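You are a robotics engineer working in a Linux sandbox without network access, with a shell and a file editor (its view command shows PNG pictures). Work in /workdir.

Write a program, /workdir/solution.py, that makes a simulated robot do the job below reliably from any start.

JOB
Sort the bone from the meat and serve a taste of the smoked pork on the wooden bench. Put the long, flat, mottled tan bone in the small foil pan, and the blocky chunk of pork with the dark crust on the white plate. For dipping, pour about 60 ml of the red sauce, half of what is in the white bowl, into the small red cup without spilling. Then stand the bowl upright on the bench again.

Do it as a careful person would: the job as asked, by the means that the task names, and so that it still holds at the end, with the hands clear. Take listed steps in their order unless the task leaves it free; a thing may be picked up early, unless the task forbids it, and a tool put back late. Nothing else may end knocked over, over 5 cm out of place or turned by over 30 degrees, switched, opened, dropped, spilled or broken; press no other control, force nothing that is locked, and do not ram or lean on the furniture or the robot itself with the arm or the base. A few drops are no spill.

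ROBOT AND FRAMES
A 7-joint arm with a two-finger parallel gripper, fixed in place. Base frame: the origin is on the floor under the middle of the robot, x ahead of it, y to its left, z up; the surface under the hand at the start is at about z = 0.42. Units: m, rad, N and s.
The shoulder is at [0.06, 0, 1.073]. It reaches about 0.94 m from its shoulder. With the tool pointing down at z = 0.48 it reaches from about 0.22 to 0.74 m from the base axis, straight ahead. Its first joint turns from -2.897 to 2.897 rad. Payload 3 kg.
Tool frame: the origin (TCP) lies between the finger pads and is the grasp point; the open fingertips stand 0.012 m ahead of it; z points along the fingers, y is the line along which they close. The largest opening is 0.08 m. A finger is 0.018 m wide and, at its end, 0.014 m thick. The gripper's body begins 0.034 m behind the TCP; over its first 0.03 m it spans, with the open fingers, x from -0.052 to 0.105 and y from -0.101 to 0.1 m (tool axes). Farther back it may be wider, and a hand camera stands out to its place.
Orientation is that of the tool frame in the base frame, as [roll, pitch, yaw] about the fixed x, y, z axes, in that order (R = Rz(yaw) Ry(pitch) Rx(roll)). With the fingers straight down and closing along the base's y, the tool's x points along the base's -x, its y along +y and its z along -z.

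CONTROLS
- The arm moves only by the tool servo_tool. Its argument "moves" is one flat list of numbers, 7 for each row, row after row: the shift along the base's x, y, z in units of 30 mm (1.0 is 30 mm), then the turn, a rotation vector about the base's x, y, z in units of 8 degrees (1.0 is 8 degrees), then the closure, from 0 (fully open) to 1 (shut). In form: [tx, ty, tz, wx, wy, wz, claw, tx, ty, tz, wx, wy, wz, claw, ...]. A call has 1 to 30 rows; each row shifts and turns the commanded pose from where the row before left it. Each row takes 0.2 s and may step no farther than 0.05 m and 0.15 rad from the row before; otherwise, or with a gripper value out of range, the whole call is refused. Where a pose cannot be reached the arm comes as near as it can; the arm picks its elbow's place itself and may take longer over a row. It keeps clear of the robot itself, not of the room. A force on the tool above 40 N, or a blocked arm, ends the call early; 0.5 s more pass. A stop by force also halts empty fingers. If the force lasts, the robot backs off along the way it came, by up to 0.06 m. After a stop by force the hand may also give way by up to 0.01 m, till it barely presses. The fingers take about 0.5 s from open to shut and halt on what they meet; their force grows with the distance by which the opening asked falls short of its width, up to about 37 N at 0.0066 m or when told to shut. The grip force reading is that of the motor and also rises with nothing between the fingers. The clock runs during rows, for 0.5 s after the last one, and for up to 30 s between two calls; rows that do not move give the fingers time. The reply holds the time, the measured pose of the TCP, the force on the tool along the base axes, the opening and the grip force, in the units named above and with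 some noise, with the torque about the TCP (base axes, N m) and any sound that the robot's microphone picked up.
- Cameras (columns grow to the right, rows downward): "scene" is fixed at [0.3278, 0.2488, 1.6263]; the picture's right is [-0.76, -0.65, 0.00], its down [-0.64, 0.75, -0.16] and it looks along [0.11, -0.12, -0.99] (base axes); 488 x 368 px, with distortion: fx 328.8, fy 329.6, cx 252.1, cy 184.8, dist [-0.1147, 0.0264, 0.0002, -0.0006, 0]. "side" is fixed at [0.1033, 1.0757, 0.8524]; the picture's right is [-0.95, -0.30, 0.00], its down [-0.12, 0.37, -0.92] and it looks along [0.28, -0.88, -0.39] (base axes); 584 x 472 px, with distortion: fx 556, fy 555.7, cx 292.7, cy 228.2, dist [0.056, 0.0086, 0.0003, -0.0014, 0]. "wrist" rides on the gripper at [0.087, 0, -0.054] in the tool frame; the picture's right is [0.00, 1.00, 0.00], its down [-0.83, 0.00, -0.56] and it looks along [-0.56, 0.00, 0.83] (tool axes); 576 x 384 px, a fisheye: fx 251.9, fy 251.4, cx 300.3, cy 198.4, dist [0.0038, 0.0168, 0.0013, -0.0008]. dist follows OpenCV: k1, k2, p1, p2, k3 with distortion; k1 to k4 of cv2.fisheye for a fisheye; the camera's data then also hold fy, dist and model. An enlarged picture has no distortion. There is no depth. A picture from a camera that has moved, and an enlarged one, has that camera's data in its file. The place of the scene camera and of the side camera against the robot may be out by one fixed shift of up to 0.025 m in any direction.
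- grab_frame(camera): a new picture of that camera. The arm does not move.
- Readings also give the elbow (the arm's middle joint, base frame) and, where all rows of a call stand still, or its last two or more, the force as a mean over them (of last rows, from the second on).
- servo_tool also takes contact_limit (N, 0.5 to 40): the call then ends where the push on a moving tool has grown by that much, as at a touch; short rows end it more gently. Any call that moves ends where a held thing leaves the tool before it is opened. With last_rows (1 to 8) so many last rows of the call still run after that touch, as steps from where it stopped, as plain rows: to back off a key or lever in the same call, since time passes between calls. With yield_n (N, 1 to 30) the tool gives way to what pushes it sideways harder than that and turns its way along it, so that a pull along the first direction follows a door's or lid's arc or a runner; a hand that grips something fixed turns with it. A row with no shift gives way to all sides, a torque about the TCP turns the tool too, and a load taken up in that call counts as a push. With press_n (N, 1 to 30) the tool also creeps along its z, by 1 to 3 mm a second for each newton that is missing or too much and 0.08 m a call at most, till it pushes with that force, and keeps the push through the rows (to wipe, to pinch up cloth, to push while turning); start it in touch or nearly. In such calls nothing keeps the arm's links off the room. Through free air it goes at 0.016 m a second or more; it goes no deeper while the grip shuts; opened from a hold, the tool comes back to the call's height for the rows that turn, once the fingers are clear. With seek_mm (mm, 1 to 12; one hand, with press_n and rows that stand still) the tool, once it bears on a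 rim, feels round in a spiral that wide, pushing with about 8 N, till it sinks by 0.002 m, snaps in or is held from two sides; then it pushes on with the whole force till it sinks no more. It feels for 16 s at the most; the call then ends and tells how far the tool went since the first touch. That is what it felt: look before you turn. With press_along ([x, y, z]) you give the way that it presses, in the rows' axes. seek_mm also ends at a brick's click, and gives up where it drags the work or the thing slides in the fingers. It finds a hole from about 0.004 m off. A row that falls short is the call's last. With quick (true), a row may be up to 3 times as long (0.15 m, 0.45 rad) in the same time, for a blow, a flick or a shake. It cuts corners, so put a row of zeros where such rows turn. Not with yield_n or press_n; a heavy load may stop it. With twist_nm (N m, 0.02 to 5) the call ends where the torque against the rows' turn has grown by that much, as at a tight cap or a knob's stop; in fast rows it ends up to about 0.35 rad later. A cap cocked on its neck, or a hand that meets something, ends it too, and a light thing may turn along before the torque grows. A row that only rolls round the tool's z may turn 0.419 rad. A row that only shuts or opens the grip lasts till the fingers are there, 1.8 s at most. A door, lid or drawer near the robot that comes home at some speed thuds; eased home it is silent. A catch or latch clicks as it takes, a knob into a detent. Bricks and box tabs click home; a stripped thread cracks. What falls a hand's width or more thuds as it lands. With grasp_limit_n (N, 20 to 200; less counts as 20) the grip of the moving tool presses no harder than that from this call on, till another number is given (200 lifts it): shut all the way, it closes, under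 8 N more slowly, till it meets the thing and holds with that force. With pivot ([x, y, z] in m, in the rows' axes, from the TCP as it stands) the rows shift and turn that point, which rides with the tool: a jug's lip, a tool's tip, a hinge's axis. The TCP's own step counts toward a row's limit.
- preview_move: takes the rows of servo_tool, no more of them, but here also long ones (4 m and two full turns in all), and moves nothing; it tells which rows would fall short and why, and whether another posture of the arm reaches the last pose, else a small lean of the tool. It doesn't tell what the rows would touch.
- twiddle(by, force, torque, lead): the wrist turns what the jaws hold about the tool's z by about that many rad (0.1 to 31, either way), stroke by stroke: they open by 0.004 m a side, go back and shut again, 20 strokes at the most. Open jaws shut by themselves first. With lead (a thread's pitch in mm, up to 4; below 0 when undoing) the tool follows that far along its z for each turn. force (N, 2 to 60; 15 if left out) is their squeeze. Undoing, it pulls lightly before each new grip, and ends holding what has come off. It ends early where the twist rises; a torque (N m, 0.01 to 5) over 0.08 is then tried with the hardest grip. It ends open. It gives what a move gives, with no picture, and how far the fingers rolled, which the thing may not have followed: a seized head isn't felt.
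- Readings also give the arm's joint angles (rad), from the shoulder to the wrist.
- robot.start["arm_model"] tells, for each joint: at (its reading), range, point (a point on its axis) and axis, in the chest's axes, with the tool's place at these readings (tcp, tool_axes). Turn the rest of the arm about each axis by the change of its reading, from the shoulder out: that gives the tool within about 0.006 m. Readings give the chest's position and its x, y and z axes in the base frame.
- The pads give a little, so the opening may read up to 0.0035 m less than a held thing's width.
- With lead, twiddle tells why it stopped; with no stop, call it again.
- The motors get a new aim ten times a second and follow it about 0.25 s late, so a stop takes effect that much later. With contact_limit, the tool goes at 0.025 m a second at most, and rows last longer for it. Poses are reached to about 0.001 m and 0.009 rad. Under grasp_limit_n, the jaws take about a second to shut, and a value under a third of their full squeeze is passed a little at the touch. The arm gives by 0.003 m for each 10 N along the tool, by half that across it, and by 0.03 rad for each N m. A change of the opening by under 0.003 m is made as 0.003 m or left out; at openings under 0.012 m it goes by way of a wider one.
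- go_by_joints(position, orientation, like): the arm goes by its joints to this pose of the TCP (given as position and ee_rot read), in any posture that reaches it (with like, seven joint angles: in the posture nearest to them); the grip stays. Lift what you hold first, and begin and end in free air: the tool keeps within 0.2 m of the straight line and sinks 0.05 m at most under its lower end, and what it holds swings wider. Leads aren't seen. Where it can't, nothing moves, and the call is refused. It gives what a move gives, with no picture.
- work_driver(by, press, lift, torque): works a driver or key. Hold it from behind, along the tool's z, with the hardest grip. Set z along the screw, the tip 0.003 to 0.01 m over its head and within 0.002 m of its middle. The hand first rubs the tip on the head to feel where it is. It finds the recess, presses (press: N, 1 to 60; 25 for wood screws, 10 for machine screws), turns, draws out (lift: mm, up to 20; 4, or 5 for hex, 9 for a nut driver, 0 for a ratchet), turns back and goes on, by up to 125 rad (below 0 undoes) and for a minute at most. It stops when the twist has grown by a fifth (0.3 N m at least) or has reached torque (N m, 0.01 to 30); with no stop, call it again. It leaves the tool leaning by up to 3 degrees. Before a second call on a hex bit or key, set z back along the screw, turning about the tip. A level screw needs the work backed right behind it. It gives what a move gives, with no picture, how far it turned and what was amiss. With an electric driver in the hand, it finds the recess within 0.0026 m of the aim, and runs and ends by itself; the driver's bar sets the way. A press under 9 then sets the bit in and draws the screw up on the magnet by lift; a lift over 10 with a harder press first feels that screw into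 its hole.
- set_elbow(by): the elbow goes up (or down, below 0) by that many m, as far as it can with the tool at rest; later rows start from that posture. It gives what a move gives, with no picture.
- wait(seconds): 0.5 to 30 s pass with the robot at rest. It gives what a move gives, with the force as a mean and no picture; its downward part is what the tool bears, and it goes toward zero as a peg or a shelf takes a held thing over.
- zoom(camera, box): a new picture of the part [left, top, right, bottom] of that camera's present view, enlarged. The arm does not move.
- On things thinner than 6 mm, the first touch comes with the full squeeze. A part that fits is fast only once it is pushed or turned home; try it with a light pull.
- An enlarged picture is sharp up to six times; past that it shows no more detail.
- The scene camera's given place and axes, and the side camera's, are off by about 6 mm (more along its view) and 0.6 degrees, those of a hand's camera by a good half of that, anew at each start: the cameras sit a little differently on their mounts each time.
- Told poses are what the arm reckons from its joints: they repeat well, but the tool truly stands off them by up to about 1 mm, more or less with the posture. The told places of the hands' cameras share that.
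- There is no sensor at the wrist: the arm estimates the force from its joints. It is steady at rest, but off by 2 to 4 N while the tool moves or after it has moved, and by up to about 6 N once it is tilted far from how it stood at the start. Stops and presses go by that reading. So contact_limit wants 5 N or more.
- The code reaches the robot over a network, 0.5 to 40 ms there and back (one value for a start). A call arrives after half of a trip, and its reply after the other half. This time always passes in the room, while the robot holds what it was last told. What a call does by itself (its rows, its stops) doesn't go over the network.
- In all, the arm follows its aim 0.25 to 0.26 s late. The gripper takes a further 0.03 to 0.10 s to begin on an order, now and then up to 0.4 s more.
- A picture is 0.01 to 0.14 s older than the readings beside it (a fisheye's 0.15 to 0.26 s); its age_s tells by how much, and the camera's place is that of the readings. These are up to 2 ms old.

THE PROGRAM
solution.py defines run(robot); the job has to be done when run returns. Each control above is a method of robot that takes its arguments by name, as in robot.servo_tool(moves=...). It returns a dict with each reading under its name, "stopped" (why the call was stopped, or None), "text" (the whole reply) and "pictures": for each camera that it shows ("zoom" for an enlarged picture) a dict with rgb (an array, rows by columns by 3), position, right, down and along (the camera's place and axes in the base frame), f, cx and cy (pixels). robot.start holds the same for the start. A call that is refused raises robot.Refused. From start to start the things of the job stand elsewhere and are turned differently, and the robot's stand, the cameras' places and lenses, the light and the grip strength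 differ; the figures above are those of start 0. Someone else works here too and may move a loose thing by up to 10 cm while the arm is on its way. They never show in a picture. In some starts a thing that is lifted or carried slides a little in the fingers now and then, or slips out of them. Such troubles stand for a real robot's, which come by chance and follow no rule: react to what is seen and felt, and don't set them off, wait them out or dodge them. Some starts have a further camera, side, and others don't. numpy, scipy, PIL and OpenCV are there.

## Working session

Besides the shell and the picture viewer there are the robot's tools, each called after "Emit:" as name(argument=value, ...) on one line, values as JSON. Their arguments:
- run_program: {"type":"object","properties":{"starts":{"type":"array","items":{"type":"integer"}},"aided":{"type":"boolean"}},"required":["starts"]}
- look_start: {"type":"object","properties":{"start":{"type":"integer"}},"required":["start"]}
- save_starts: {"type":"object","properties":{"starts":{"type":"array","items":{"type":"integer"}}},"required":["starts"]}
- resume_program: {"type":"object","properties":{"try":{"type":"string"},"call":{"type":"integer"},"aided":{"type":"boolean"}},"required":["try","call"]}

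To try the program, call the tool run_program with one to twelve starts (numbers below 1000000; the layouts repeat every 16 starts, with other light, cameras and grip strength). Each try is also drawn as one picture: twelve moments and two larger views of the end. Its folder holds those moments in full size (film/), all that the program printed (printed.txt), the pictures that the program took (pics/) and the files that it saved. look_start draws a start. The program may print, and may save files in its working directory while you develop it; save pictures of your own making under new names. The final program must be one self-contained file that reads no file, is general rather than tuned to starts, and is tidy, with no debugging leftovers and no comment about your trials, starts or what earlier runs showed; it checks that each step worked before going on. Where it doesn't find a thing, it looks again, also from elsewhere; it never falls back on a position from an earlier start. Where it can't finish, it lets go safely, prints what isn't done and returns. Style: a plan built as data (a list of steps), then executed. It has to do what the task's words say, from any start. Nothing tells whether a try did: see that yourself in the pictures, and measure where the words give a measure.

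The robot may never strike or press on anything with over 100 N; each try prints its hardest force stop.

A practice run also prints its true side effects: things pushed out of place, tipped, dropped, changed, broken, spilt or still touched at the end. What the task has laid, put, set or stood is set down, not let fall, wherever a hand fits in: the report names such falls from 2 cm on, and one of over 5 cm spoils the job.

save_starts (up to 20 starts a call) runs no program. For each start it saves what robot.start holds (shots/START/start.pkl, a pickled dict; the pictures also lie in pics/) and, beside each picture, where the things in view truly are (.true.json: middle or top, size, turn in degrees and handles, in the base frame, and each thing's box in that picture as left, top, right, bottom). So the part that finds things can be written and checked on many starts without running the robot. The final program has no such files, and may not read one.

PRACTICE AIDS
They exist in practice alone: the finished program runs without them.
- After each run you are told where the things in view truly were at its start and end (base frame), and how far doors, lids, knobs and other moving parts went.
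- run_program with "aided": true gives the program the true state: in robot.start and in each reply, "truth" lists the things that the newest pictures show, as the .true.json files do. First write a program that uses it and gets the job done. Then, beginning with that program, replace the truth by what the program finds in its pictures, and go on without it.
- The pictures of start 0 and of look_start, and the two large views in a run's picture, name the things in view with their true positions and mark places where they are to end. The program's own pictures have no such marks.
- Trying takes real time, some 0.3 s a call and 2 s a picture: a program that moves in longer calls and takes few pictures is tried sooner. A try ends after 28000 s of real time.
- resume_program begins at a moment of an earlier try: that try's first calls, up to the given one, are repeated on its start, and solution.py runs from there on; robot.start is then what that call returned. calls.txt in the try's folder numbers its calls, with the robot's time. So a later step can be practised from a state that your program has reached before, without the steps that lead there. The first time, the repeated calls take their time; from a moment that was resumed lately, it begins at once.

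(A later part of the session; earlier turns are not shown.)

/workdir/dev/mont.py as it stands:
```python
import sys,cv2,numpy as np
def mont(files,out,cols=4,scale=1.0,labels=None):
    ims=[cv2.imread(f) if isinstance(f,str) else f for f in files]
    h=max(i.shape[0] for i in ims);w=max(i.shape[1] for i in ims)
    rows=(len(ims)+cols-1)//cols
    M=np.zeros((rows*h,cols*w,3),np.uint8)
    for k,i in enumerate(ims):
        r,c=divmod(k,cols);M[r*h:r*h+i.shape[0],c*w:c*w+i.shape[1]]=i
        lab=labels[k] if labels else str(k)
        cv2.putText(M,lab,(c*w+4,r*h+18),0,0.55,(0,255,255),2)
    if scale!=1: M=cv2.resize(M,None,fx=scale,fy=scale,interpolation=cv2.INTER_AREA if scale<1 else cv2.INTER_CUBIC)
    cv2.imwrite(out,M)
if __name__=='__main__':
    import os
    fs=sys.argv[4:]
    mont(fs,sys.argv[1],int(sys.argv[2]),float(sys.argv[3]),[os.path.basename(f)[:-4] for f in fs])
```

```bash
cd /workdir && cat src/c_arm.py src/d_planning.py
```

```text
# ---------------------------------------------------------------- the arm

def between(start, goal, step, turn):
    """Poses that ease from one to the other, turning about the vertical and keeping away from the robot's column."""
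    swing = heading_of(goal) - heading_of(start)
    lean = (frame(0, -swing).R * goal.R * start.R.inv()).as_rotvec()
    nearest = min(extent(start.p), extent(goal.p), 0.36)

    def pose(share):
        p = start.p + share * (goal.p - start.p)
        return Pose(polar(azimuth(p), max(extent(p), nearest), p[2]),
                    frame(0, share * swing).R * Rotation.from_rotvec(share * lean) * start.R)

    pace = 20 * np.linalg.norm(np.diff([pose(s).p for s in np.linspace(0, 1, 21)], axis=0), axis=1).max()
    count = int(np.ceil(1.5 * max(pace / step, np.hypot(swing, np.linalg.norm(lean)) / turn) + 1e-6))
    return [pose(s * s * (3 - 2 * s)) for s in np.linspace(0, 1, count + 1)[1:]]


class Arm:
    def __init__(self, robot):
        self.robot, self.state, self.claw = robot, robot.start, 0.0
        self.pace = BRISK

    @property
    def pose(self):
        return Pose(np.array(self.state["position"]), Rotation.from_euler("xyz", self.state["ee_rot"]))

    @property
    def gap(self):
        return self.state["finger_gap"]

    def rows(self, poses):
        rows = []
        for last, pose in zip([self.pose] + poses, poses):
            rows += [*((pose.p - last.p) / 0.03), *((pose.R * last.R.inv()).as_rotvec() / np.radians(8)), self.claw]
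        return [float(value) for value in rows]

    def reaches(self, poses):
        path = [p for a, b in zip([self.pose] + poses, poses) for p in between(a, b, 0.45, 1.4)]
        path = path if len(path) <= 30 else poses
        try:
            return "would fall short" not in self.robot.preview_move(moves=self.rows(path))
        except self.robot.Refused:
            return False

    def follow(self, poses, **options):
        """Runs through the poses and tells whether that was stopped."""
        for first in range(0, len(poses), 30):
            part = poses[first:first + 30]
            self.state = self.robot.servo_tool(moves=self.rows(part), **options)
            if self.state["stopped"]:
                return True
            if np.linalg.norm(self.pose.p - part[-1].p) > 0.012 or (self.pose.R * part[-1].R.inv()).magnitude() > 0.08:
                raise Trouble("the arm fell short of a pose")
        return False

    def move(self, *goals):
        path = [p for a, b in zip((self.pose,) + goals, goals) for p in between(a, b, *self.pace)]
        if self.follow(path + path[-1:]):
            raise Trouble("a move was stopped")

    def touch(self, goal, force):
        """Feels its way straight to the goal and tells whether it met something."""
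        start = self.pose
        count = int(min(np.linalg.norm(goal.p - start.p) / 0.004 + 2, 30))
        turn = (goal.R * start.R.inv()).as_rotvec()
        return self.follow([Pose(start.p + s * (goal.p - start.p), Rotation.from_rotvec(s * turn) * start.R)
                            for s in np.linspace(0, 1, count + 1)[1:]], contact_limit=force)

    def fingers(self, opening, rows=3):
        """Takes the fingers to an opening over a number of rows, and lets them settle."""
        claws = np.linspace(1 - min(self.gap, OPEN) / OPEN, 1 - np.clip(opening, 0, OPEN) / OPEN, rows + 1)[1:]
        self.claw = float(claws[-1])
        self.state = self.robot.servo_tool(moves=[v for c in [*claws, self.claw] for v in [0.0] * 6 + [float(c)]])

    def rest(self, seconds):
        self.state = self.robot.wait(seconds=seconds)


# ---------------------------------------------------------------- choosing poses

def slack(pose):
    """Roughly the reach that is left at a low pose, where the shoulder's joint limit holds the elbow up."""
    elbow = SHOULDER + 0.299 * toward(azimuth(pose.p)) - 0.131 * UP
    along = pose.R.apply(UP)
    arm = elbow - pose.p + 0.207 * along
    height = (arm * along).sum(-1)
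    return 0.388 - np.hypot(height, np.sqrt((arm * arm).sum(-1) - height ** 2) - 0.088)


def strain(pose):
    """A cost for a wrist that is turned far round or drawn close to the column."""
    twist = np.abs(heading_of(pose) - azimuth(pose.p))
    return 0.002 * twist + 0.1 * np.maximum(twist - 1.75, 0) + 0.2 * np.maximum(0.29 - extent(pose.p), 0)


def hand_points(opening):
    """Points on the underside of the fingers, the hand's body and its camera."""
    slabs = [([-0.03, -0.101], [0.03, 0.101], -0.034), ([-0.052, -0.025], [0.105, 0.025], -0.034)]
    slabs += [(low[:2], high[:2], high[2]) for low, high in hand_boxes(opening)[1:]]
    return np.array([(x, y, z) for low, high, z in slabs
                     for x, y in product(*(np.linspace(a, b, int((b - a) / 0.022) + 2) for a, b in zip(low, high)))])


def thing_points(name):
    """Points on the underside of a thing, in its own frame."""
    if name == "bowl":
        return np.concatenate([circle(Rim(z * UP, UP), r, np.linspace(0, 2 * np.pi, 24, endpoint=False))
                               for z, r in zip(*BOWL_OUTSIDE)])
    along = np.linspace(-1, 1, 5) * (0.064 if name == "bone" else 0.025)
    return np.array([(u, side * (bone_width(u) / 2 - 0.003 if name == "bone" else 0.025), 0.0)
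                     for u in along for side in (-1, 1)])


def crowding(things, points):
    """A cost that grows as the points come near the things; it is prohibitive where they meet."""
    cost = 0.0
    for margin, price in ((0.0, 1.0), (0.004, 0.03), (0.008, 0.015), (0.012, 0.008), (0.018, 0.004), (0.026, 0.002)):
        top = surface(things, points, margin)
        cost = cost + price * ((top > BENCH) & (points[..., 2] < top + 0.001 + 0.3 * margin)).any(-1)
    return cost


def lift_needed(things, points, margin):
    return (surface(things, points, margin) - points[..., 2]).max(-1)


def ranked(poses, cost):
    """The cheapest of the poses, best first."""
    return [(k, Pose(poses.p[k], poses.R[int(k)])) for k in np.argsort(cost)[:20] if cost[k] < 0.5]


def options(*choices):
    return np.array(list(product(*choices))).T


def hover(pose, lowest):
    """The pose, raised until the point that hangs the given way under the TCP clears everything."""
    return raised(pose, max(OVERHEAD + lowest, pose.p[2] + 0.03))


def food_grasps(thing, others, dish, now):
    """Ways to take the bone across its width or the pork by two faces, as (pose, opening), best first."""
    if thing.name == "bone":
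        turn, along, roll, pitch = options((0, np.pi), np.arange(-0.02, 0.041, 0.01), (-0.07, 0, 0.07), (-0.15, 0, 0.15))
        depth, opening = 0.0155 + 0.042 * np.abs(roll) + 0.009 * np.abs(pitch), 0.066
        cost = 0.15 * np.abs(along - 0.01)
    else:
        turn, depth, roll, pitch = options(np.arange(4) * np.pi / 2, (0.03, 0.037), (-0.1, 0, 0.1), (-0.24, -0.12, 0, 0.12, 0.24))
        along, opening, cost = 0 * turn, OPEN, 0.5 * (depth - 0.03)
    p = at(thing.xy, thing.base) + along[:, None] * toward(thing.yaw) + depth[:, None] * UP
    poses = Pose(p, pointing_down(thing.yaw + turn) * Rotation.from_rotvec(np.stack([roll, pitch, 0 * roll], 1)))
    cost = cost + crowding(others, carried(poses, hand_points(opening))) + strain(poses)
    cost += 0.08 * np.abs(roll) + 0.03 * np.abs(pitch) + 3 * np.maximum(0.003 - slack(poses), 0)
    cost += 0.001 * np.abs(heading_of(poses) - heading_of(now))
    if thing.name == "bone" and extent(dish.xy) > 0.6:  # a bone that juts ahead of the fingers reaches farther
        cost += 0.3 * np.maximum(0.025 + along * np.cos(turn), 0)
    return [(pose, opening) for _, pose in ranked(poses, cost)]


def placings(load, dish, others, now):
    """Poses in which the held thing lies in the dish, or hangs as little over it as the arm can reach, best first."""
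    shifts = np.arange(-0.04, 0.041, 0.01)
    turn, x, y, lean = options(np.radians(np.arange(-100, 101, 10 if load.name == "bone" else 25)), shifts, shifts,
                               (0, 0.08, 0.16) if load.name == "bone" else (0, 0.05))
    outward = azimuth(dish.xy)
    yaw = outward + turn - heading_of(inverse(load.grip))
    lying = frame(at(dish.xy, BENCH) + np.stack([x, y, 0 * x], 1), yaw)
    lying = Pose(lying.p, tipped(outward, -lean) * lying.R)
    poses, body = compose(lying, inverse(load.grip)), carried(lying, thing_points(load.name))
    hand = carried(poses, hand_points(load.gap + RELEASE))
    rests = lift_needed([dish], body, 0.0)
    lift = np.max([rests, lift_needed([dish] + others, hand, 0.005) + 0.003, -slack(poses) / 0.72], 0)
    cost = lift + np.maximum(lift - rests - 0.012, 0) + 0.5 * lift_needed([dish], body, 0.005) + 0.08 * np.hypot(x, y)
    cost += 0.02 * lean + strain(poses) + 0.001 * np.abs(heading_of(poses) - heading_of(now))
    return [pose for _, pose in ranked(Pose(poses.p + lift[:, None] * UP, poses.R), cost)]


def bowl_grip(side):
    """The bowl's pose in the tool frame when its wall is pinched across from the pouring lip, which lies along its x."""
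    R = tipped(0.0, -BOWL_FLARE) * pointing_down(side * np.pi / 2)
    return inverse(Pose(np.array([0.0015 - RADIUS["bowl"], 0.0, HEIGHT["bowl"]]) + 0.016 * R.apply(UP), R))


def pouring(grip, cup, bearing, tilt, back=0.0):
    """The tool's pose for the bowl tilted toward the bearing, with its lip as low over the cup as it safely goes."""
    R = tipped(bearing, tilt) * frame(0, bearing).R
    lip = at(cup.xy, cup.base + HEIGHT["cup"]) - 0.012 * toward(bearing)
    bowl = Pose(lip - R.apply([RADIUS["bowl"], 0.0, HEIGHT["bowl"]]), R)
    lift = lift_needed([cup], carried(bowl, thing_points("bowl")), 0.008) + 0.008
    return compose(Pose(bowl.p + lift * UP - back * toward(bearing), R), inverse(grip))


def bearings(grip, place):
    """Bearings of the bowl's lip for which the hand faces away from the robot, as near to that as may be first."""
    return azimuth(place) - heading_of(inverse(grip)) + np.radians([0, 20, -20, 40, -40, 60, -60, 80, -80, 100, -100])


def pour_ways(grip, cup, others):
    """Bearings to pour along, as (cost, bearing), best first."""
    ways = []
    for bearing in bearings(grip, cup.xy):
        poses = [pouring(grip, cup, bearing, np.radians(tilt), back) for tilt, back in ((25, PEEK), (35, 0), (50, 0))]
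        points = np.concatenate([carried(compose(pose, grip), thing_points("bowl")) for pose in poses])
        ways.append((crowding(others, points) + max(strain(pose) for pose in poses), bearing))
    return sorted(way for way in ways if way[0] < 0.5)


def bowl_grasps(bowl, cup, others, now):
    """Poses in which to pinch the bowl's wall, best first."""
    found = []
    for grip in (bowl_grip(1), bowl_grip(-1)):
        ways = pour_ways(grip, cup, others)
        for bearing in bearings(grip, bowl.xy) if ways else ():
            pose = compose(frame(at(bowl.xy, bowl.base), bearing), inverse(grip))
            cost = crowding(others + [cup], carried(pose, hand_points(PINCH))) + strain(pose) + ways[0][0]
            found.append((cost + 0.001 * abs(heading_of(pose) - heading_of(now)), pose, grip))
    return [entry[1:] for entry in sorted(found, key=lambda entry: entry[0]) if entry[0] < 0.5]
```

```bash
cd /workdir && cat src/e_steps.py
```

```text
# ---------------------------------------------------------------- looking

class Job:
    """What the robot knows of the bench, and what it holds."""

    def __init__(self, robot):
        self.robot, self.arm = robot, Arm(robot)
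        self.things, self.load = {}, None
        self.white, self.mount = bench_colour([robot.start["pictures"]["wrist"]]), np.zeros(3)
        self.fill = self.keep = None  # ml in the bowl at first, and ml to leave in it

    def others(self, *names):
        """The things on the bench but for those named, those in a dish and the one that is held."""
        held = self.load.name if self.load else None
        return [thing for name, thing in self.things.items() if name not in names and name != held]

    def held_rim(self):
        bowl = compose(self.arm.pose, self.load.grip)
        return Rim(bowl.p + bowl.R.apply(HEIGHT["bowl"] * UP), bowl.R.apply(UP))

    def view(self, picture):
        boxes, bowl = list(hand_boxes(self.arm.gap)), None
        if self.load and self.load.name == "bowl":
            bowl = self.held_rim()
        elif self.load:
            points = thing_points(self.load.name)
            points = carried(self.load.grip, np.concatenate([points, points + HEIGHT[self.load.name] * UP]))
            boxes.append((points.min(0) - 0.003, points.max(0) + 0.003))
        return View(picture, self.white, self.mount, self.arm.pose, boxes, bowl)

    def glance(self):
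        return self.view(self.robot.grab_frame(camera="wrist")["pictures"]["wrist"])

    def close_up(self, view, name):
        """An enlarged picture of a vessel, from where the view was taken."""
        ring = circle(rim_of(self.things[name]), RADIUS[name] + 0.02, np.linspace(0, 2 * np.pi, 24))
        column, row, _ = view.project(ring)
        rows, columns = view.data["rgb"].shape[:2]
        box = np.clip([column.min(), row.min(), column.max(), row.max()], 0, [columns, rows] * 2)
        return self.view(self.robot.zoom(camera="wrist", box=[int(edge) for edge in box])["pictures"]["zoom"])

    def note(self, thing):
        """Takes a sighting if it is a sure one, and tells whether it was."""
        if thing.score < SURE[thing.name]:
            return False
        dishes = [dish for dish in self.others(thing.name) if dish.name in HOLLOW and thing.name in DISH]
        self.things[thing.name] = thing._replace(base=float(surface(dishes, at(thing.xy, BENCH), 0.0)))
        return True

    def spot(self, name, view, reach=0.12):
        known = self.things[name]
        return self.note(locate(name, [view], known.xy, (reach, reach), known.base))


def survey(job, *names):
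    """Searches the whole bench for the things, from ever more places."""
    missing, views = list(names or SURE), []
    job.arm.move(raised(job.arm.pose, max(job.arm.pose.p[2], 0.6)))
    for sweep in SWEEPS:
        for degrees, radius, z in sweep:
            job.arm.move(Pose(polar(np.radians(degrees), radius, z), pointing_down(np.radians(degrees))))
            views.append(job.glance())
        if not job.things:
            job.white = bench_colour([view.data for view in views])
        for view in views:
            view.white = job.white
        missing = [name for name in missing if not job.note(locate(name, views[-len(sweep):], (0.45, 0.0), (0.4, 0.7)))]
        if not missing:
            return
    raise Trouble("not found: " + ", ".join(missing))


def vantage(thing, turn=0.0, z=0.61):
    """A pose from which the wrist camera has the thing in full view."""
    bearing = azimuth(thing.xy)
    return Pose(polar(bearing, np.clip(extent(thing.xy), 0.33, 0.68), z), pointing_down(bearing + turn))


def inspect(job, name):
    """Looks at a thing from above, and searches for it if it isn't near where it was. Gives the view."""
    for turn in (0.0, 0.7, -0.7):
        if name not in job.things or turn < 0 and not job.load:
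            survey(job, name)
        for _ in range(2):
            before = job.things[name]
            job.arm.move(raised(job.arm.pose, max(job.arm.pose.p[2], 0.56)), vantage(before, turn))
            view = job.glance()
            if not job.spot(name, view):
                break
            if np.linalg.norm(job.things[name].xy - before.xy) < 0.03:
                return view
    raise Trouble(f"the {name} is not to be seen")


def measure_rim(job, name, view):
    """A vessel's rim in an enlarged picture, with that picture; no rim where it doesn't fit well."""
    close = job.close_up(view, name)
    rim, fit = fit_rim(close, name, rim_of(job.things[name]), [0.002, 0.002, 0.005])
    return (rim if fit > 0.6 else None), close


def calibrate(job):
    """Finds how the wrist camera sits on its mount, from where the cup's rim appears as the hand turns."""
    for _ in range(2):
        inspect(job, "cup")
        equations, centres = [], []
        for turn, z in ((0.0, 0.61), (-0.9, 0.58), (0.9, 0.58)):
            job.arm.move(vantage(job.things["cup"], turn, z))
            view = job.glance()
            rim = measure_rim(job, "cup", view)[0] if job.spot("cup", view, 0.02) else None
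            if rim is not None:
                equations.append(np.hstack([-view.axes, np.eye(3)[:, :2]]))
                centres.append(rim.centre - rim_of(job.things["cup"]).centre * UP)
        if len(centres) == 3:
            equations, centres = np.vstack(equations), np.concatenate(centres)
            solution = np.linalg.lstsq(equations, centres, rcond=None)[0]
            if np.abs(equations @ solution - centres).max() < 0.003 and np.linalg.norm(solution[:3]) < 0.02:
                job.mount = solution[:3]
                return


def sauce_seen(job, name):
    """The ml in the bowl or the cup as it stands on the bench; None if no level shows."""
    for _ in range(2):
        rim, close = measure_rim(job, name, inspect(job, name))
        if rim is not None:
            return sauce_in(close, name, rim)
    return None


def unmoved(before, after, tolerance):
    period = {"bone": 2 * np.pi, "pan": np.pi, "pork": np.pi / 2}.get(before.name, 1e-9)
    return np.linalg.norm(after.xy - before.xy) < tolerance and abs(wrap(after.yaw - before.yaw, period)) < 25 * tolerance


def approach(job, name, plan):
    """Goes to wait over a thing until two looks show it where it was planned for. The plan gives (way there, ...)."""
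    for attempt in range(6):
        planned, chosen = job.things[name], plan()
        job.arm.move(*chosen[0])
        for reach in (0.12, 0.03):
            if not job.spot(name, job.glance(), reach):
                inspect(job, name)
                break
            if not unmoved(planned, job.things[name], 0.004 + 0.001 * attempt):
                break
        else:
            return chosen[1:]
    raise Trouble(f"the {name} is not where it was at each look")


# ---------------------------------------------------------------- handling

def way_to(job, pose):
    """Up, across and down to a pose."""
    now = job.arm.pose
    return [raised(now, pose.p[2]), pose] if now.p[2] < pose.p[2] - 0.004 else [pose]


def first_in_reach(job, choices, what):
    """The first of the choices (way there, poses that follow, ...) that the arm can go through."""
    for way, after, *rest in choices:
        if job.arm.reaches(way + after):
            return (way, *after, *rest)
    raise Trouble(f"no way to {what} is clear and in reach")


def look_around(job, name):
    """Looks at a thing and its neighbours."""
    view = inspect(job, name)
    for thing in job.others(name):
        if np.linalg.norm(thing.xy - job.things[name].xy) < 0.3:
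            job.spot(thing.name, view, 0.02) or job.spot(thing.name, view)


def seize(job, name, grasp, widths):
    """Goes down to the grasp and shuts the fingers, if the thing is still there."""
    arm, start, planned = job.arm, job.arm.pose, job.things[name]
    try:
        if arm.touch(grasp, 8) and np.linalg.norm(arm.pose.p - grasp.p) > 0.004:
            raise Trouble(f"the hand met something on its way to the {name}")
        if job.spot(name, job.glance(), 0.05) and not unmoved(planned, job.things[name], 0.012):
            raise Trouble(f"the {name} has moved")
        opening = arm.gap
        arm.fingers(0.0, 5)
        if not widths[0] < arm.gap < widths[1]:
            arm.fingers(opening)
            raise Trouble(f"the fingers did not close on the {name}")
    except Trouble:
        arm.move(start)
        raise


def still_held(job):
    if job.arm.gap < job.load.gap - max(0.002, 0.35 * job.load.gap):
        name, job.load = job.load.name, None
        raise Trouble(f"the {name} slipped out of the fingers")


def pick_up(job, name):
    arm = job.arm
    look_around(job, name)

    def plan():
        grasps = food_grasps(job.things[name], job.others(name), job.things[DISH[name]], arm.pose)
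        return first_in_reach(job, ((way_to(job, hover(pose, FINGERTIP)), [pose], opening) for pose, opening in grasps),
                              f"take the {name}")

    grasp, opening = approach(job, name, plan)
    thing = job.things[name]
    arm.fingers(opening, 1)
    seize(job, name, grasp, (0.014, 0.066))
    grip = compose(inverse(arm.pose), frame(at(thing.xy, thing.base), thing.yaw))
    job.load = Load(name, Pose(grip.p * [1, 0, 1], grip.R), arm.pose, arm.gap)
    arm.move(hover(arm.pose, grip.p[2]))
    still_held(job)


def release(job, opening):
    """Opens the fingers slowly and draws them back along their length."""
    job.arm.fingers(opening, 6)
    job.load, job.arm.pace = None, BRISK
    pose = job.arm.pose
    job.arm.move(backed(pose, 0.02), backed(pose, max(OVERHEAD + 0.02 - pose.p[2], 0.04)))


def lower(job, pose, beyond):
    """Lowers the load until it rests, a little beyond the pose if need be and possible. Gives the height left over."""
    deeper = raised(pose, pose.p[2] - beyond)
    job.arm.touch(deeper if job.arm.reaches([deeper]) else pose, 6)
    still_held(job)
    return job.arm.pose.p[2] - pose.p[2]


def put_down(job, name):
    arm, load, dish = job.arm, job.load, DISH[name]

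    def plan():
        still_held(job)
        poses = placings(load, job.things[dish], job.others(dish), arm.pose)
        return first_in_reach(job, ((way_to(job, hover(pose, load.grip.p[2])), [pose]) for pose in poses),
                              f"put the {name} down")

    for _ in range(3):
        pose, = approach(job, dish, plan)
        above = arm.pose
        if lower(job, pose, 0.003) < 0.018:
            lying = compose(arm.pose, load.grip)
            release(job, min(arm.gap + RELEASE, OPEN))
            job.note(job.things[name]._replace(xy=lying.p[:2]))
            return
        arm.move(above)
    raise Trouble(f"the {name} meets something on its way into the {dish}")


def lies_in_dish(job, name):
    dish = DISH[name]
    view = inspect(job, dish)
    if not job.spot(name, view):
        inspect(job, name)
    if distance_from(job.things[dish], job.things[name].xy) > -0.035:
        raise Trouble(f"the {name} lies beside the middle of the {dish}")


def feel_bowl(job):
    """Measures how the bowl sits in the fingers, and gives the view that was taken for it."""
    still_held(job)
    view, tool, rim = job.glance(), job.arm.pose, job.held_rim()
    bare = View(view.data, job.white, job.mount, tool, hand_boxes(job.arm.gap))
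    for shift, turn in ((0.0015, 0.025), (0.004, 0.08), (0.006, 0.16)):
        fitted, fit = fit_rim(bare, "bowl", rim, shift, turn, tool.p)
        if fit > 0.8:
            lip = fitted.centre - tool.p
            lip -= (lip @ fitted.axis) * fitted.axis
            lip /= np.linalg.norm(lip)
            R = Rotation.from_matrix(np.stack([lip, np.cross(fitted.axis, lip), fitted.axis], 1))
            job.load = job.load._replace(grip=compose(inverse(tool), Pose(section(fitted, "bowl", 0.0).centre, R)))
            break
    return job.view(view.data)


def upright(job, foot):
    """The tool's pose for the held bowl upright on a point, turned as it is now."""
    lip = compose(job.arm.pose, job.load.grip).R.apply([1.0, 0.0, 0.0])
    return compose(frame(foot, np.arctan2(lip[1], lip[0])), inverse(job.load.grip))


def take_bowl(job):
    arm = job.arm
    look_around(job, "cup")
    if job.fill is None:
        job.fill = sauce_seen(job, "bowl") or 2 * MEASURE
        job.keep = job.fill - portion(job)
    look_around(job, "bowl")
    arm.fingers(PINCH, 1)

    def plan():
        grasps = bowl_grasps(job.things["bowl"], job.things["cup"], job.others("bowl", "cup"), arm.pose)
        return first_in_reach(job, ((way_to(job, backed(pose, 0.052)), [pose], grip) for pose, grip in grasps), "take the bowl")

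    grasp, grip = approach(job, "bowl", plan)
    seize(job, "bowl", grasp, (0.0015, 0.012))
    job.load, arm.pace = Load("bowl", grip, arm.pose, arm.gap), GENTLE
    foot = at(job.things["bowl"].xy, BENCH + 0.025)
    arm.move(upright(job, foot))
    feel_bowl(job)
    arm.move(upright(job, at(foot, OVERHEAD - 0.005)))


def portion(job):
    """The ml to serve: the measure asked for, which is to be half of the bowl."""
    return (MEASURE + job.fill / 2) / 2


def pour(job):
    arm, last = job.arm, tilt_keeping(job.keep)
    safe = min(tilt_keeping(job.fill) - np.radians(5), last)

    def pose(bearing, tilt, back=0.0):
        return pouring(job.load.grip, job.things["cup"], bearing, tilt, back)

    def choices():
        for _, bearing in pour_ways(job.load.grip, job.things["cup"], job.others("cup")):
            peek, grip = pose(bearing, safe, PEEK), job.load.grip
            over = compose(frame(at(compose(peek, grip).p, OVERHEAD - 0.005), bearing), inverse(grip))
            near = np.linalg.norm(arm.pose.p - peek.p) < 0.02
            yield [peek] if near else [level_overhead(job), over, peek], [pose(bearing, safe), pose(bearing, last + 0.05)], bearing

    bearing = approach(job, "cup", lambda: first_in_reach(job, choices(), "pour"))[-1]
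    try:
        arm.move(pose(bearing, safe))
        for tilt in np.append(np.linspace(safe, last, int((last - safe) / TILT_STEP) + 2)[1:], last):
            view = feel_bowl(job)
            if tilt > safe + 2 * TILT_STEP and fit_rim(view, "cup", rim_of(job.things["cup"]), 0.002)[1] < 0.5:
                raise Trouble("the cup is no longer under the bowl's lip")
            if arm.follow(between(arm.pose, pose(bearing, tilt), 0.01, 0.014)):
                raise Trouble("the bowl met something as it was tilted")
        arm.rest(DRAIN)
    finally:
        if job.load:
            arm.follow(between(arm.pose, pose(bearing, safe), *GENTLE))
            arm.rest(1.0)


def level_overhead(job):
    """The tool's pose for the held bowl upright and clear of everything, over where it is now."""
    return upright(job, at(compose(job.arm.pose, job.load.grip).p, OVERHEAD - 0.005))


def stand_bowl(job):
    """Stands the bowl where it was taken from, or on the nearest free spot."""
    arm, home = job.arm, job.things["bowl"]
    arm.move(level_overhead(job))
    view = feel_bowl(job)
    for thing in job.others():
        job.spot(thing.name, view, 0.02)
    x, y = options(*[np.arange(-0.12, 0.121, 0.02)] * 2)
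    feet = at(home.xy, BENCH) + np.stack([x, y, 0 * x], 1)
    cost = crowding(job.others(), feet[:, None] + thing_points("bowl")) + 0.5 * np.hypot(x, y)
    turn = heading_of(job.load.home) - heading_of(inverse(job.load.grip))
    for _ in range(4):
        foot = feet[np.argmin(cost)]
        cost += np.linalg.norm(feet - foot, axis=1) < 0.035
        arm.move(compose(frame(at(foot, OVERHEAD - 0.005), turn), inverse(job.load.grip)))
        feel_bowl(job)
        arm.move(upright(job, at(foot, OVERHEAD - 0.005)))
        if lower(job, upright(job, foot), 0.006) < 0.007:
            job.things["bowl"] = home._replace(xy=foot[:2])
            release(job, PINCH)
            return
        arm.move(level_overhead(job))
    raise Trouble("the bowl finds no free spot")


def sauce_served(job):
    """Checks that the bowl stands and that the cup holds its portion; if that is short, less is to be kept."""
    left, served = sauce_seen(job, "bowl"), sauce_seen(job, "cup")
    readings = [ml for ml in (served, None if left is None else job.fill - left) if ml is not None]
    if not readings:
        raise Trouble("no sauce level shows")
    print(f"About {np.mean(readings):.0f} ml of {job.fill:.0f} ml are in the cup.")
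    short = portion(job) - max(readings)
    if short > 9:
        job.keep -= min(short, 15)
        raise Trouble("the cup holds too little")


def clear_away(job):
    pose = job.arm.pose
    job.arm.move(raised(pose, max(pose.p[2], 0.7)))


def let_go(job):
    """Sets down whatever is held, where it was taken from."""
    arm = job.arm
    try:
        arm.rest(0.5)
        if job.load:
            still_held(job)
            if job.load.name == "bowl":
                stand_bowl(job)
            else:
                arm.move(*way_to(job, hover(job.load.home, job.load.grip.p[2])))
                lower(job, job.load.home, 0.002)
                release(job, min(arm.gap + RELEASE, OPEN))
    except Trouble as trouble:
        print(f"While letting go: {trouble}.")
    if not job.load:
        arm.pace = BRISK


# ---------------------------------------------------------------- the plan

PLAN = [
    ("find the things", [(survey,), (calibrate,)]),
    ("put the bone in the foil pan", [(pick_up, "bone"), (put_down, "bone"), (lies_in_dish, "bone")]),
    ("put the pork on the plate", [(pick_up, "pork"), (put_down, "pork"), (lies_in_dish, "pork")]),
    ("pour the sauce and stand the bowl", [(take_bowl,), (pour,), (stand_bowl,), (sauce_served,)]),
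    ("take the hand clear", [(clear_away,)]),
]


def carry_out(job, title, actions):
    """Tries a step until its checks pass, letting go after each trouble, and tells whether they did."""
    for _ in range(TRIES):
        try:
            for action, *arguments in actions:
                action(job, *arguments)
            return True
        except (Trouble, job.robot.Refused) as trouble:
            print(f"Trying to {title}: {trouble}.")
            let_go(job)
    return False


def run(robot):
    job = Job(robot)
    undone = [title for title, actions in PLAN if not carry_out(job, title, actions)]
    print("Not done: " + "; ".join(undone) + "." if undone else "The job is done.")
```

```bash
cd /workdir && for f in dev/build.sh dev/tail.py dev/exp_pour.py dev/lg.py dev/lev.py dev/ev1.py dev/ev2.py dev/ev3.py dev/data.py; do echo "=== $f"; cat $f; done; ls runs
```

```text
=== dev/build.sh
#!/bin/bash
cd /workdir
python3 - "$@" <<'P'
import sys,glob
parts=[open(f).read().strip('\n') for f in sorted(glob.glob('src/*.py'))]
s='\n\n\n'.join(parts)+'\n'
for extra in sys.argv[1:]: s+=open(f'dev/{extra}.py').read()
compile(s,'solution.py','exec'); open('solution.py','w').write(s); print(len(s.splitlines()),'lines')
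P
=== dev/tail.py


# ======== development logging
import pickle as _pk, time as _tm, traceback as _tb
_LOG=[]; _TXT=[]; _T={}
_N={'bone':'shoulder bone','pan':'small foil water pan','pork':'piece of pork','bowl':'sauce bowl','cup':'ramekin','plate':'side plate'}
_J=[None]
def _say(*a): _TXT.append(f"{_J[0].arm.state['t'] if _J[0] else 0:6.1f} "+' '.join(str(x) for x in a))
class _R:
    def __init__(s,r): s.r=r; s.start=r.start; s.Refused=r.Refused; s.n=0
    def __getattr__(s,k):
        def f(**kw):
            o=getattr(s.r,k)(**kw); s.n+=1
            for t in o.get('truth',[]): _T[t['name']]=t
            if k=='servo_tool':
                _TXT.append(f"   #{s.n} t{o['t']:.1f} n{len(kw['moves'])//7} p{o['position']} e{o['ee_rot']} F{o['force']} gap{o['finger_gap']} {o['finger_force']} {(o['stopped'] or '')[:110]} {[ (q,o[q]) for q in o if 'reach' in q]}")
            if k=='preview_move' and 'would fall short' in o: _TXT.append('   preview: '+str(o['would fall short'])[:170])
            return o
        return f
_view=Job.view
def _v(self,picture):
    v=_view(self,picture)
    if not _LOG or _LOG[-1]['view']['data'] is not picture:
        _LOG.append(dict(call=self.robot.n,t=self.arm.state['t'],view=dict(data=picture,white=v.white,mount=self.mount,tool=(v.tool.p,v.tool.R.as_quat()),boxes=v.boxes,bowl=None if v.bowl is None else tuple(v.bowl)),truth=dict(_T),step=_S[-1],things={k:tuple(t) for k,t in self.things.items()}))
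    return v
Job.view=_v
_S=['']
_locate=locate
def locate(name,views,centre,reach,base=BENCH):
    th=_locate(name,views,centre,reach,base); t=_T.get(_N[name]); e=''
    if t:
        per={'bone':360,'pan':180,'pork':90}.get(name)
        e=f"err {np.linalg.norm(th.xy-t['centre'][:2])*1e3:.0f}"+(f"/{wrap(np.degrees(th.yaw)-t['yaw'],per):+.0f}" if per else '')
    _say(f"see[{len(_LOG)-1}] {name} r{reach[0]} {np.round(th.xy,3)} {np.degrees(th.yaw):.0f} s{th.score:.2f}{'' if th.score>=SURE[name] else ' LOW'} z{views[0].tool.p[2]:.3f} {e}")
    return th
_fit=fit_rim
def fit_rim(view,name,rim,*a):
    r,q=_fit(view,name,rim,*a); t=_T.get(_N[name])
    _say(f"rim[{len(_LOG)-1}] {name} {np.round(r.centre,4)} moved {np.round((r.centre-rim.centre)*1e3,1)} tilt {np.degrees(np.arccos(np.clip(r.axis[2],-1,1))):.1f} (was {np.degrees(np.arccos(np.clip(rim.axis[2],-1,1))):.1f}) q{q:.2f}",(t['centre'],t['tilt']) if t else '')
    return r,q
_si=sauce_in
def sauce_in(*a):
    r=_si(*a); _say('sauce',a[1],r); return r
def _wrap(f):
    def g(job,*a):
        _J[0]=job; _S.append(f.__name__+str(a)); _say('==',f.__name__,a)
        try: return f(job,*a)
        except Trouble as e: _say('TROUBLE',e); raise
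        finally:
            if f.__name__=='calibrate': _say('mount',np.round(job.mount*1e3,1))
    return g
PLAN=[(t,[(_wrap(a[0]),*a[1:]) for a in acts]) for t,acts in PLAN]
_run=run
def run(robot):
    for t in robot.start.get('truth',[]): _T[t['name']]=t
    try: _run(_R(robot))
    except Exception: print(_tb.format_exc()[-700:])
    finally:
        open('log.txt','w').write('\n'.join(_TXT)+'\n'); _pk.dump(_LOG,open('log.pkl','wb'))
=== dev/exp_pour.py

def zoom_bowl(job):
    v=job.glance(); c,r,_=v.project(circle(job.held_rim(),0.078,np.linspace(0,6.28,40)))
    return job.view(job.robot.zoom(camera='wrist',box=[int(max(c.min(),55)),int(r.min()),int(c.max()),int(min(r.max(),380))])['pictures']['zoom'])
def steps(job):
    arm=job.arm; cup=job.things['cup']
    bearing=pour_ways(job.load.grip,cup,job.others('cup'))[0][1]
    P=lambda t,b=0: pouring(job.load.grip,cup,bearing,np.radians(t),b)
    def over(): return compose(frame(at(compose(P(28),job.load.grip).p,OVERHEAD),bearing),inverse(job.load.grip))
    arm.move(over())
    for t in TILTS:
        if not arm.reaches([P(28),P(t)]): _say('no reach',t); break
        _S.append(f'tilt {t}')
        arm.move(P(28)); feel_bowl(job); arm.follow(between(arm.pose,P(t-1),0.005,0.014)); feel_bowl(job); arm.follow(between(arm.pose,P(t),0.005,0.014)); arm.rest(4.0)
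        feel_bowl(job); zoom_bowl(job); _say('TILT',t,np.degrees(np.arccos(job.held_rim().axis[2])))
        arm.follow(between(arm.pose,P(28),*GENTLE)); arm.move(over())
        o=over(); arm.move(Pose(at(cup.xy+.07*toward(bearing)[:2],.6),o.R)); arm.rest(1.0)
        _S.append(f'level {t}')
        v=feel_bowl(job); zoom_bowl(job); rim,close=measure_rim(job,'cup',v)
        if rim is not None: sauce_in(close,'cup',rim)
        arm.move(over())
TILTS=[32,34,35,36,38,40,42,42,44,46,50,55,62,70,78,86]
PLAN=[('x',[(_wrap(survey),),(_wrap(calibrate),),(_wrap(take_bowl),),(_wrap(steps),),(_wrap(stand_bowl),),(_wrap(sauce_served),)])]
TRIES=1
=== dev/lg.py
import pickle,glob,sys,numpy as np,cv2
sys.path.insert(0,'/workdir/dev')
from mont import mont
exec('\n'.join(open(f).read() for f in sorted(glob.glob('/workdir/src/*.py'))))
N={'bone':'shoulder bone','pan':'small foil water pan','pork':'piece of pork','bowl':'sauce bowl','cup':'ramekin','plate':'side plate'}
def load(run):
    L=pickle.load(open(glob.glob(f'/workdir/runs/{run}/log.pkl')[-1],'rb'))
    for e in L:
        v=e['view']; e['v']=View(v['data'],v['white'],v['mount'],Pose(v['tool'][0],Rotation.from_quat(v['tool'][1])),v['boxes'],None if v['bowl'] is None else Rim(*v['bowl']))
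        e['things']={k:Thing(*t) for k,t in e['things'].items()}
    return L
def show(L,idx,out='/workdir/view/a.png',cols=3,scale=1):
    mont([L[i]['v'].data['rgb'][:,:,::-1].copy() for i in idx],out,cols,scale,[str(i) for i in idx])
if __name__=='__main__':
    L=load(sys.argv[1]); show(L,[int(x) for x in sys.argv[4:]],cols=int(sys.argv[2]),scale=float(sys.argv[3]))
=== dev/lev.py
import sys;sys.path.insert(0,'dev')
from lg import *
L=load('008_start18')
def fit(v,rim,name,levels,radii,half=1.5,absd=False,blur=1.0):
    u=rim.centre-v.position; b=np.arctan2(u[1],u[0]); an=np.linspace(-half,half,240)+b
    best=[]
    for r in radii:
        P=np.array([circle(section(rim,name,z),r,an) for z in levels]); Q=np.array([circle(section(rim,name,z),r+.0012,an) for z in levels])
        P=np.array([circle(section(rim,name,z),r-.0012,an) for z in levels])
        (c,s),(d,s2)=v.sample(P,blur),v.sample(Q,blur); s&=s2&v.through(Q,rim,INSIDE[name][1][-1]+.001)
        g=d[...,2]-c[...,2]-(d[...,0]-c[...,0]); g=np.clip(abs(g) if absd else g,-.6,.6)
        sc=(g*s).sum(1)/np.maximum(s.sum(1),50); k=np.argmax(sc); best.append((sc[k],levels[k],r))
    return best
if __name__=='__main__':
  cups=[5,7,9,26, 35, 44, 53, 62, 71, 80, 89, 98, 107, 116, 125, 134, 143, 152, 161]
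  for i in cups:
    v=L[i]['v']; rim,q=fit_rim(v,'cup',rim_of(L[i]['things']['cup']),[.002,.002,.005])
    B=fit(v,rim,'cup',np.arange(0,.012 if i<10 else .036,.0002),np.arange(.036,.042,.0002),absd=i<10)
    print(i,L[i]['step'],np.round(np.array(max(B))*[1,1e3,1e3],2),'at r=39:',np.round(np.array(B[15])*[1,1e3,1e3],2))
=== dev/ev1.py
import sys,time;sys.path.insert(0,'dev')
import data,numpy as np
exec(open('src/a_geometry.py').read()+open('src/b_vision.py').read())
N={'bone':'shoulder bone','pan':'small foil water pan','pork':'piece of pork','bowl':'sauce bowl','cup':'ramekin','plate':'side plate'}
def err(th,t):
    per={'bone':360,'pan':180,'pork':90}.get(th.name); e=(th.xy-t['centre'][:2])*1e3
    return f"{th.name}:{np.hypot(*e):4.0f}"+(f"/{wrap(np.degrees(th.yaw)-t['yaw'],per):+3.0f}" if per else '')+f" ({th.score:.2f})"
if __name__=='__main__':
  for s in map(int,sys.argv[2:]) if sys.argv[2:] else range(16,32):
    D=data.load(s); white=bench_colour([d[1] for d in D[1:4]])
    V=lambda d: View(d[1],white,tool=Pose(np.array(d[3]['p']),Rotation.from_euler('xyz',d[3]['e'])),boxes=hand_boxes(.08))
    t0=time.time()
    if sys.argv[1]=='s':
        vs=[V(d) for d in D[1:4]]
        print(s,*[err(locate(n,vs,(.45,0),(.4,.7)),D[3][2][N[n]]) for n in N],f'{time.time()-t0:.1f}s')
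    else:
        o=[]
        for d in D[4:]:
            n=[k for k in N if N[k] in d[0]][0]; t=d[2][N[n]]
            o.append(err(locate(n,[V(d)],np.array(t['centre'])+[.02,-.03,0],(.13,.13)),t))
        print(s,*o,f'{time.time()-t0:.1f}s')
=== dev/ev2.py
import sys,time;sys.path.insert(0,'dev')
from ev1 import *
for s in map(int,sys.argv[1:]) if sys.argv[1:] else range(16,32):
    D=data.load(s); white=bench_colour([d[1] for d in D[1:4]])
    V=lambda d: View(d[1],white,tool=Pose(np.array(d[3]['p']),Rotation.from_euler('xyz',d[3]['e'])),boxes=hand_boxes(.08))
    o=[err(locate('pork',[V(d) for d in D[1:4]],(.45,0),(.4,.7)),D[3][2][N['pork']])]
    for d in D[4:]:
        if 'pork' in d[0]:
            t=d[2][N['pork']]; o.append(err(locate('pork',[V(d)],np.array(t['centre'])+[.02,-.03,0],(.13,.13)),t))
    for d in D[4:]:
        if 'bone' in d[0]:
            t=d[2][N['bone']]; o.append('false %.2f'%locate('pork',[V(d)],np.array(t['centre']),(.04,.04)).score)
    print(s,*o)
=== dev/ev3.py
import sys,time;sys.path.insert(0,'dev')
import data,numpy as np
exec(''.join(open(f'src/{f}.py').read() for f in('a_geometry','b_vision','c_arm','d_planning')))
N={'bone':'shoulder bone','pan':'small foil water pan','pork':'piece of pork','bowl':'sauce bowl','cup':'ramekin','plate':'side plate'}
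d=np.degrees
for s in range(16,32):
    T=data.load(s)[3][2]; th={n:Thing(n,np.array(T[N[n]]['centre'][:2]),np.radians(T[N[n]]['yaw']),BENCH,1) for n in N}
    cl=[t for k,t in T.items() if 'claw' in k]
    o=[];t0=time.time()
    for n,dish in(('bone','pan'),('pork','plate')):
        oth=[t for k,t in th.items() if k!=n]; now=Pose(at(th[n].xy,.6),pointing_down(azimuth(th[n].xy)))
        g,op=food_grasps(th[n],oth,th[dish],now)[0]
        fr=frame(at(th[n].xy,BENCH),th[n].yaw); grip=compose(inverse(g),fr)
        hp=carried(g,hand_points(op)); cd=9
        if cl:
            c=cl[0]; y=np.radians(c['yaw']); q=hp[hp[:,2]<.453]-c['centre']; 
            if len(q): cd=np.hypot(np.maximum(abs(q@toward(y))-c['size'][0]/2,0),np.maximum(abs(q@toward(y+np.pi/2))-c['size'][1]/2,0)).min()
        L=Load(n,grip,fr,.04 if n=='bone' else .05)
        p=placings(L,th[dish],[t for t in oth if t.name!=dish],g)[0]
        w=compose(p,grip); b=carried(w,thing_points(n))
        o.append(f"{n}: tw{d(heading_of(g)-azimuth(g.p)):4.0f} tilt{d(np.arccos(-g.R.apply(UP)[2])):3.0f} off{grip.p[0]*1e3:4.0f} crowd {crowding(oth,hp):.3f} claw{min(cd,.999)*1e3:4.0f} sl{slack(g)*1e3:4.0f} -> tw{d(heading_of(p)-azimuth(p.p)):4.0f} tilt{d(np.arccos(w.R.apply(UP)[2])):3.0f} off{np.linalg.norm(w.p[:2]-th[dish].xy)*1e3:3.0f} z{(w.p[2]-BENCH)*1e3:3.0f} drop{-lift_needed([th[dish]],b,0)*1e3:3.0f} |")
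        del th[n]
    oth=[th['pan'],th['plate']]
    g,grip=bowl_grasps(th['bowl'],th['cup'],oth,Pose(at(th['bowl'].xy,.6),pointing_down(azimuth(th['bowl'].xy))))[0]
    w=pour_ways(grip,th['cup'],oth)[0]
    print(s,*o,f"bowl tw{d(heading_of(g)-azimuth(g.p)):4.0f} pour {w[0]:.3f} {d(wrap(w[1]-azimuth(th['cup'].xy))):4.0f} e{extent(th['cup'].xy):.2f} {time.time()-t0:.1f}s")
=== dev/data.py
import pickle,glob,re
def sets():
    out={}
    for f in sorted(glob.glob('/workdir/runs/*/data.pkl')):
        out[int(re.search(r'start(\d+)',f).group(1))]=f
    return out
def load(s): return pickle.load(open(sets()[s],'rb'))
002_start0
003_start0
004_start0
005_start16
005_start17
005_start18
005_start19
005_start20
005_start21
005_start22
005_start23
006_start24
006_start25
006_start26
006_start27
006_start28
006_start29
006_start30
006_start31
007_start0
008_start18
008_start19
```

```bash
cd /workdir && dev/build.sh && python3 dev/lg.py 008_start18 5 0.55 5 26 35 44 53 62 71 80 89 98 107 116 125 134 143 152 161 && python3 dev/lev.py
```

```text
1121 lines
5 calibrate() [ 0.23  8.8  38.  ] at r=39: [ 0.22  6.6  39.  ]
7 calibrate() [ 0.23  8.   38.4 ] at r=39: [ 0.23  6.8  39.  ]
9 calibrate() [ 0.13  4.8  40.2 ] at r=39: [ 0.13  7.4  39.  ]
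26 level 32 [ 0.41 14.8  36.  ] at r=39: [ 0.38 35.8  39.  ]
35 level 34 [ 0.4 15.4 36. ] at r=39: [ 0.38 35.6  39.  ]
44 level 35 [ 0.4 15.4 36. ] at r=39: [ 0.38 35.8  39.  ]
53 level 36 [ 0.41 15.6  36.  ] at r=39: [ 0.39 35.8  39.  ]
62 level 38 [ 0.42 19.4  36.  ] at r=39: [ 0.4 35.8 39. ]
71 level 40 [ 0.42 21.2  36.2 ] at r=39: [ 0.4 35.8 39. ]
80 level 42 [ 0.43 23.4  36.  ] at r=39: [ 0.41 35.8  39.  ]
89 level 42 [ 0.44 23.8  36.2 ] at r=39: [ 0.41 35.8  39.  ]
98 level 44 [ 0.45 26.   36.  ] at r=39: [ 0.42 35.8  39.  ]
107 level 46 [ 0.46 28.   36.  ] at r=39: [ 0.43 35.6  39.  ]
116 level 50 [ 0.48 30.6  36.  ] at r=39: [ 0.44 35.6  39.  ]
125 level 55 [ 0.52 32.   36.8 ] at r=39: [ 0.47 28.4  39.  ]
134 level 62 [ 0.53 33.   37.6 ] at r=39: [ 0.52 30.8  39.  ]
143 level 70 [ 0.54 33.   38.2 ] at r=39: [ 0.54 31.6  39.  ]
152 level 78 [ 0.54 32.6  38.6 ] at r=39: [ 0.54 32.   39.  ]
161 level 86 [ 0.54 32.6  38.6 ] at r=39: [ 0.54 32.   39.  ]
```

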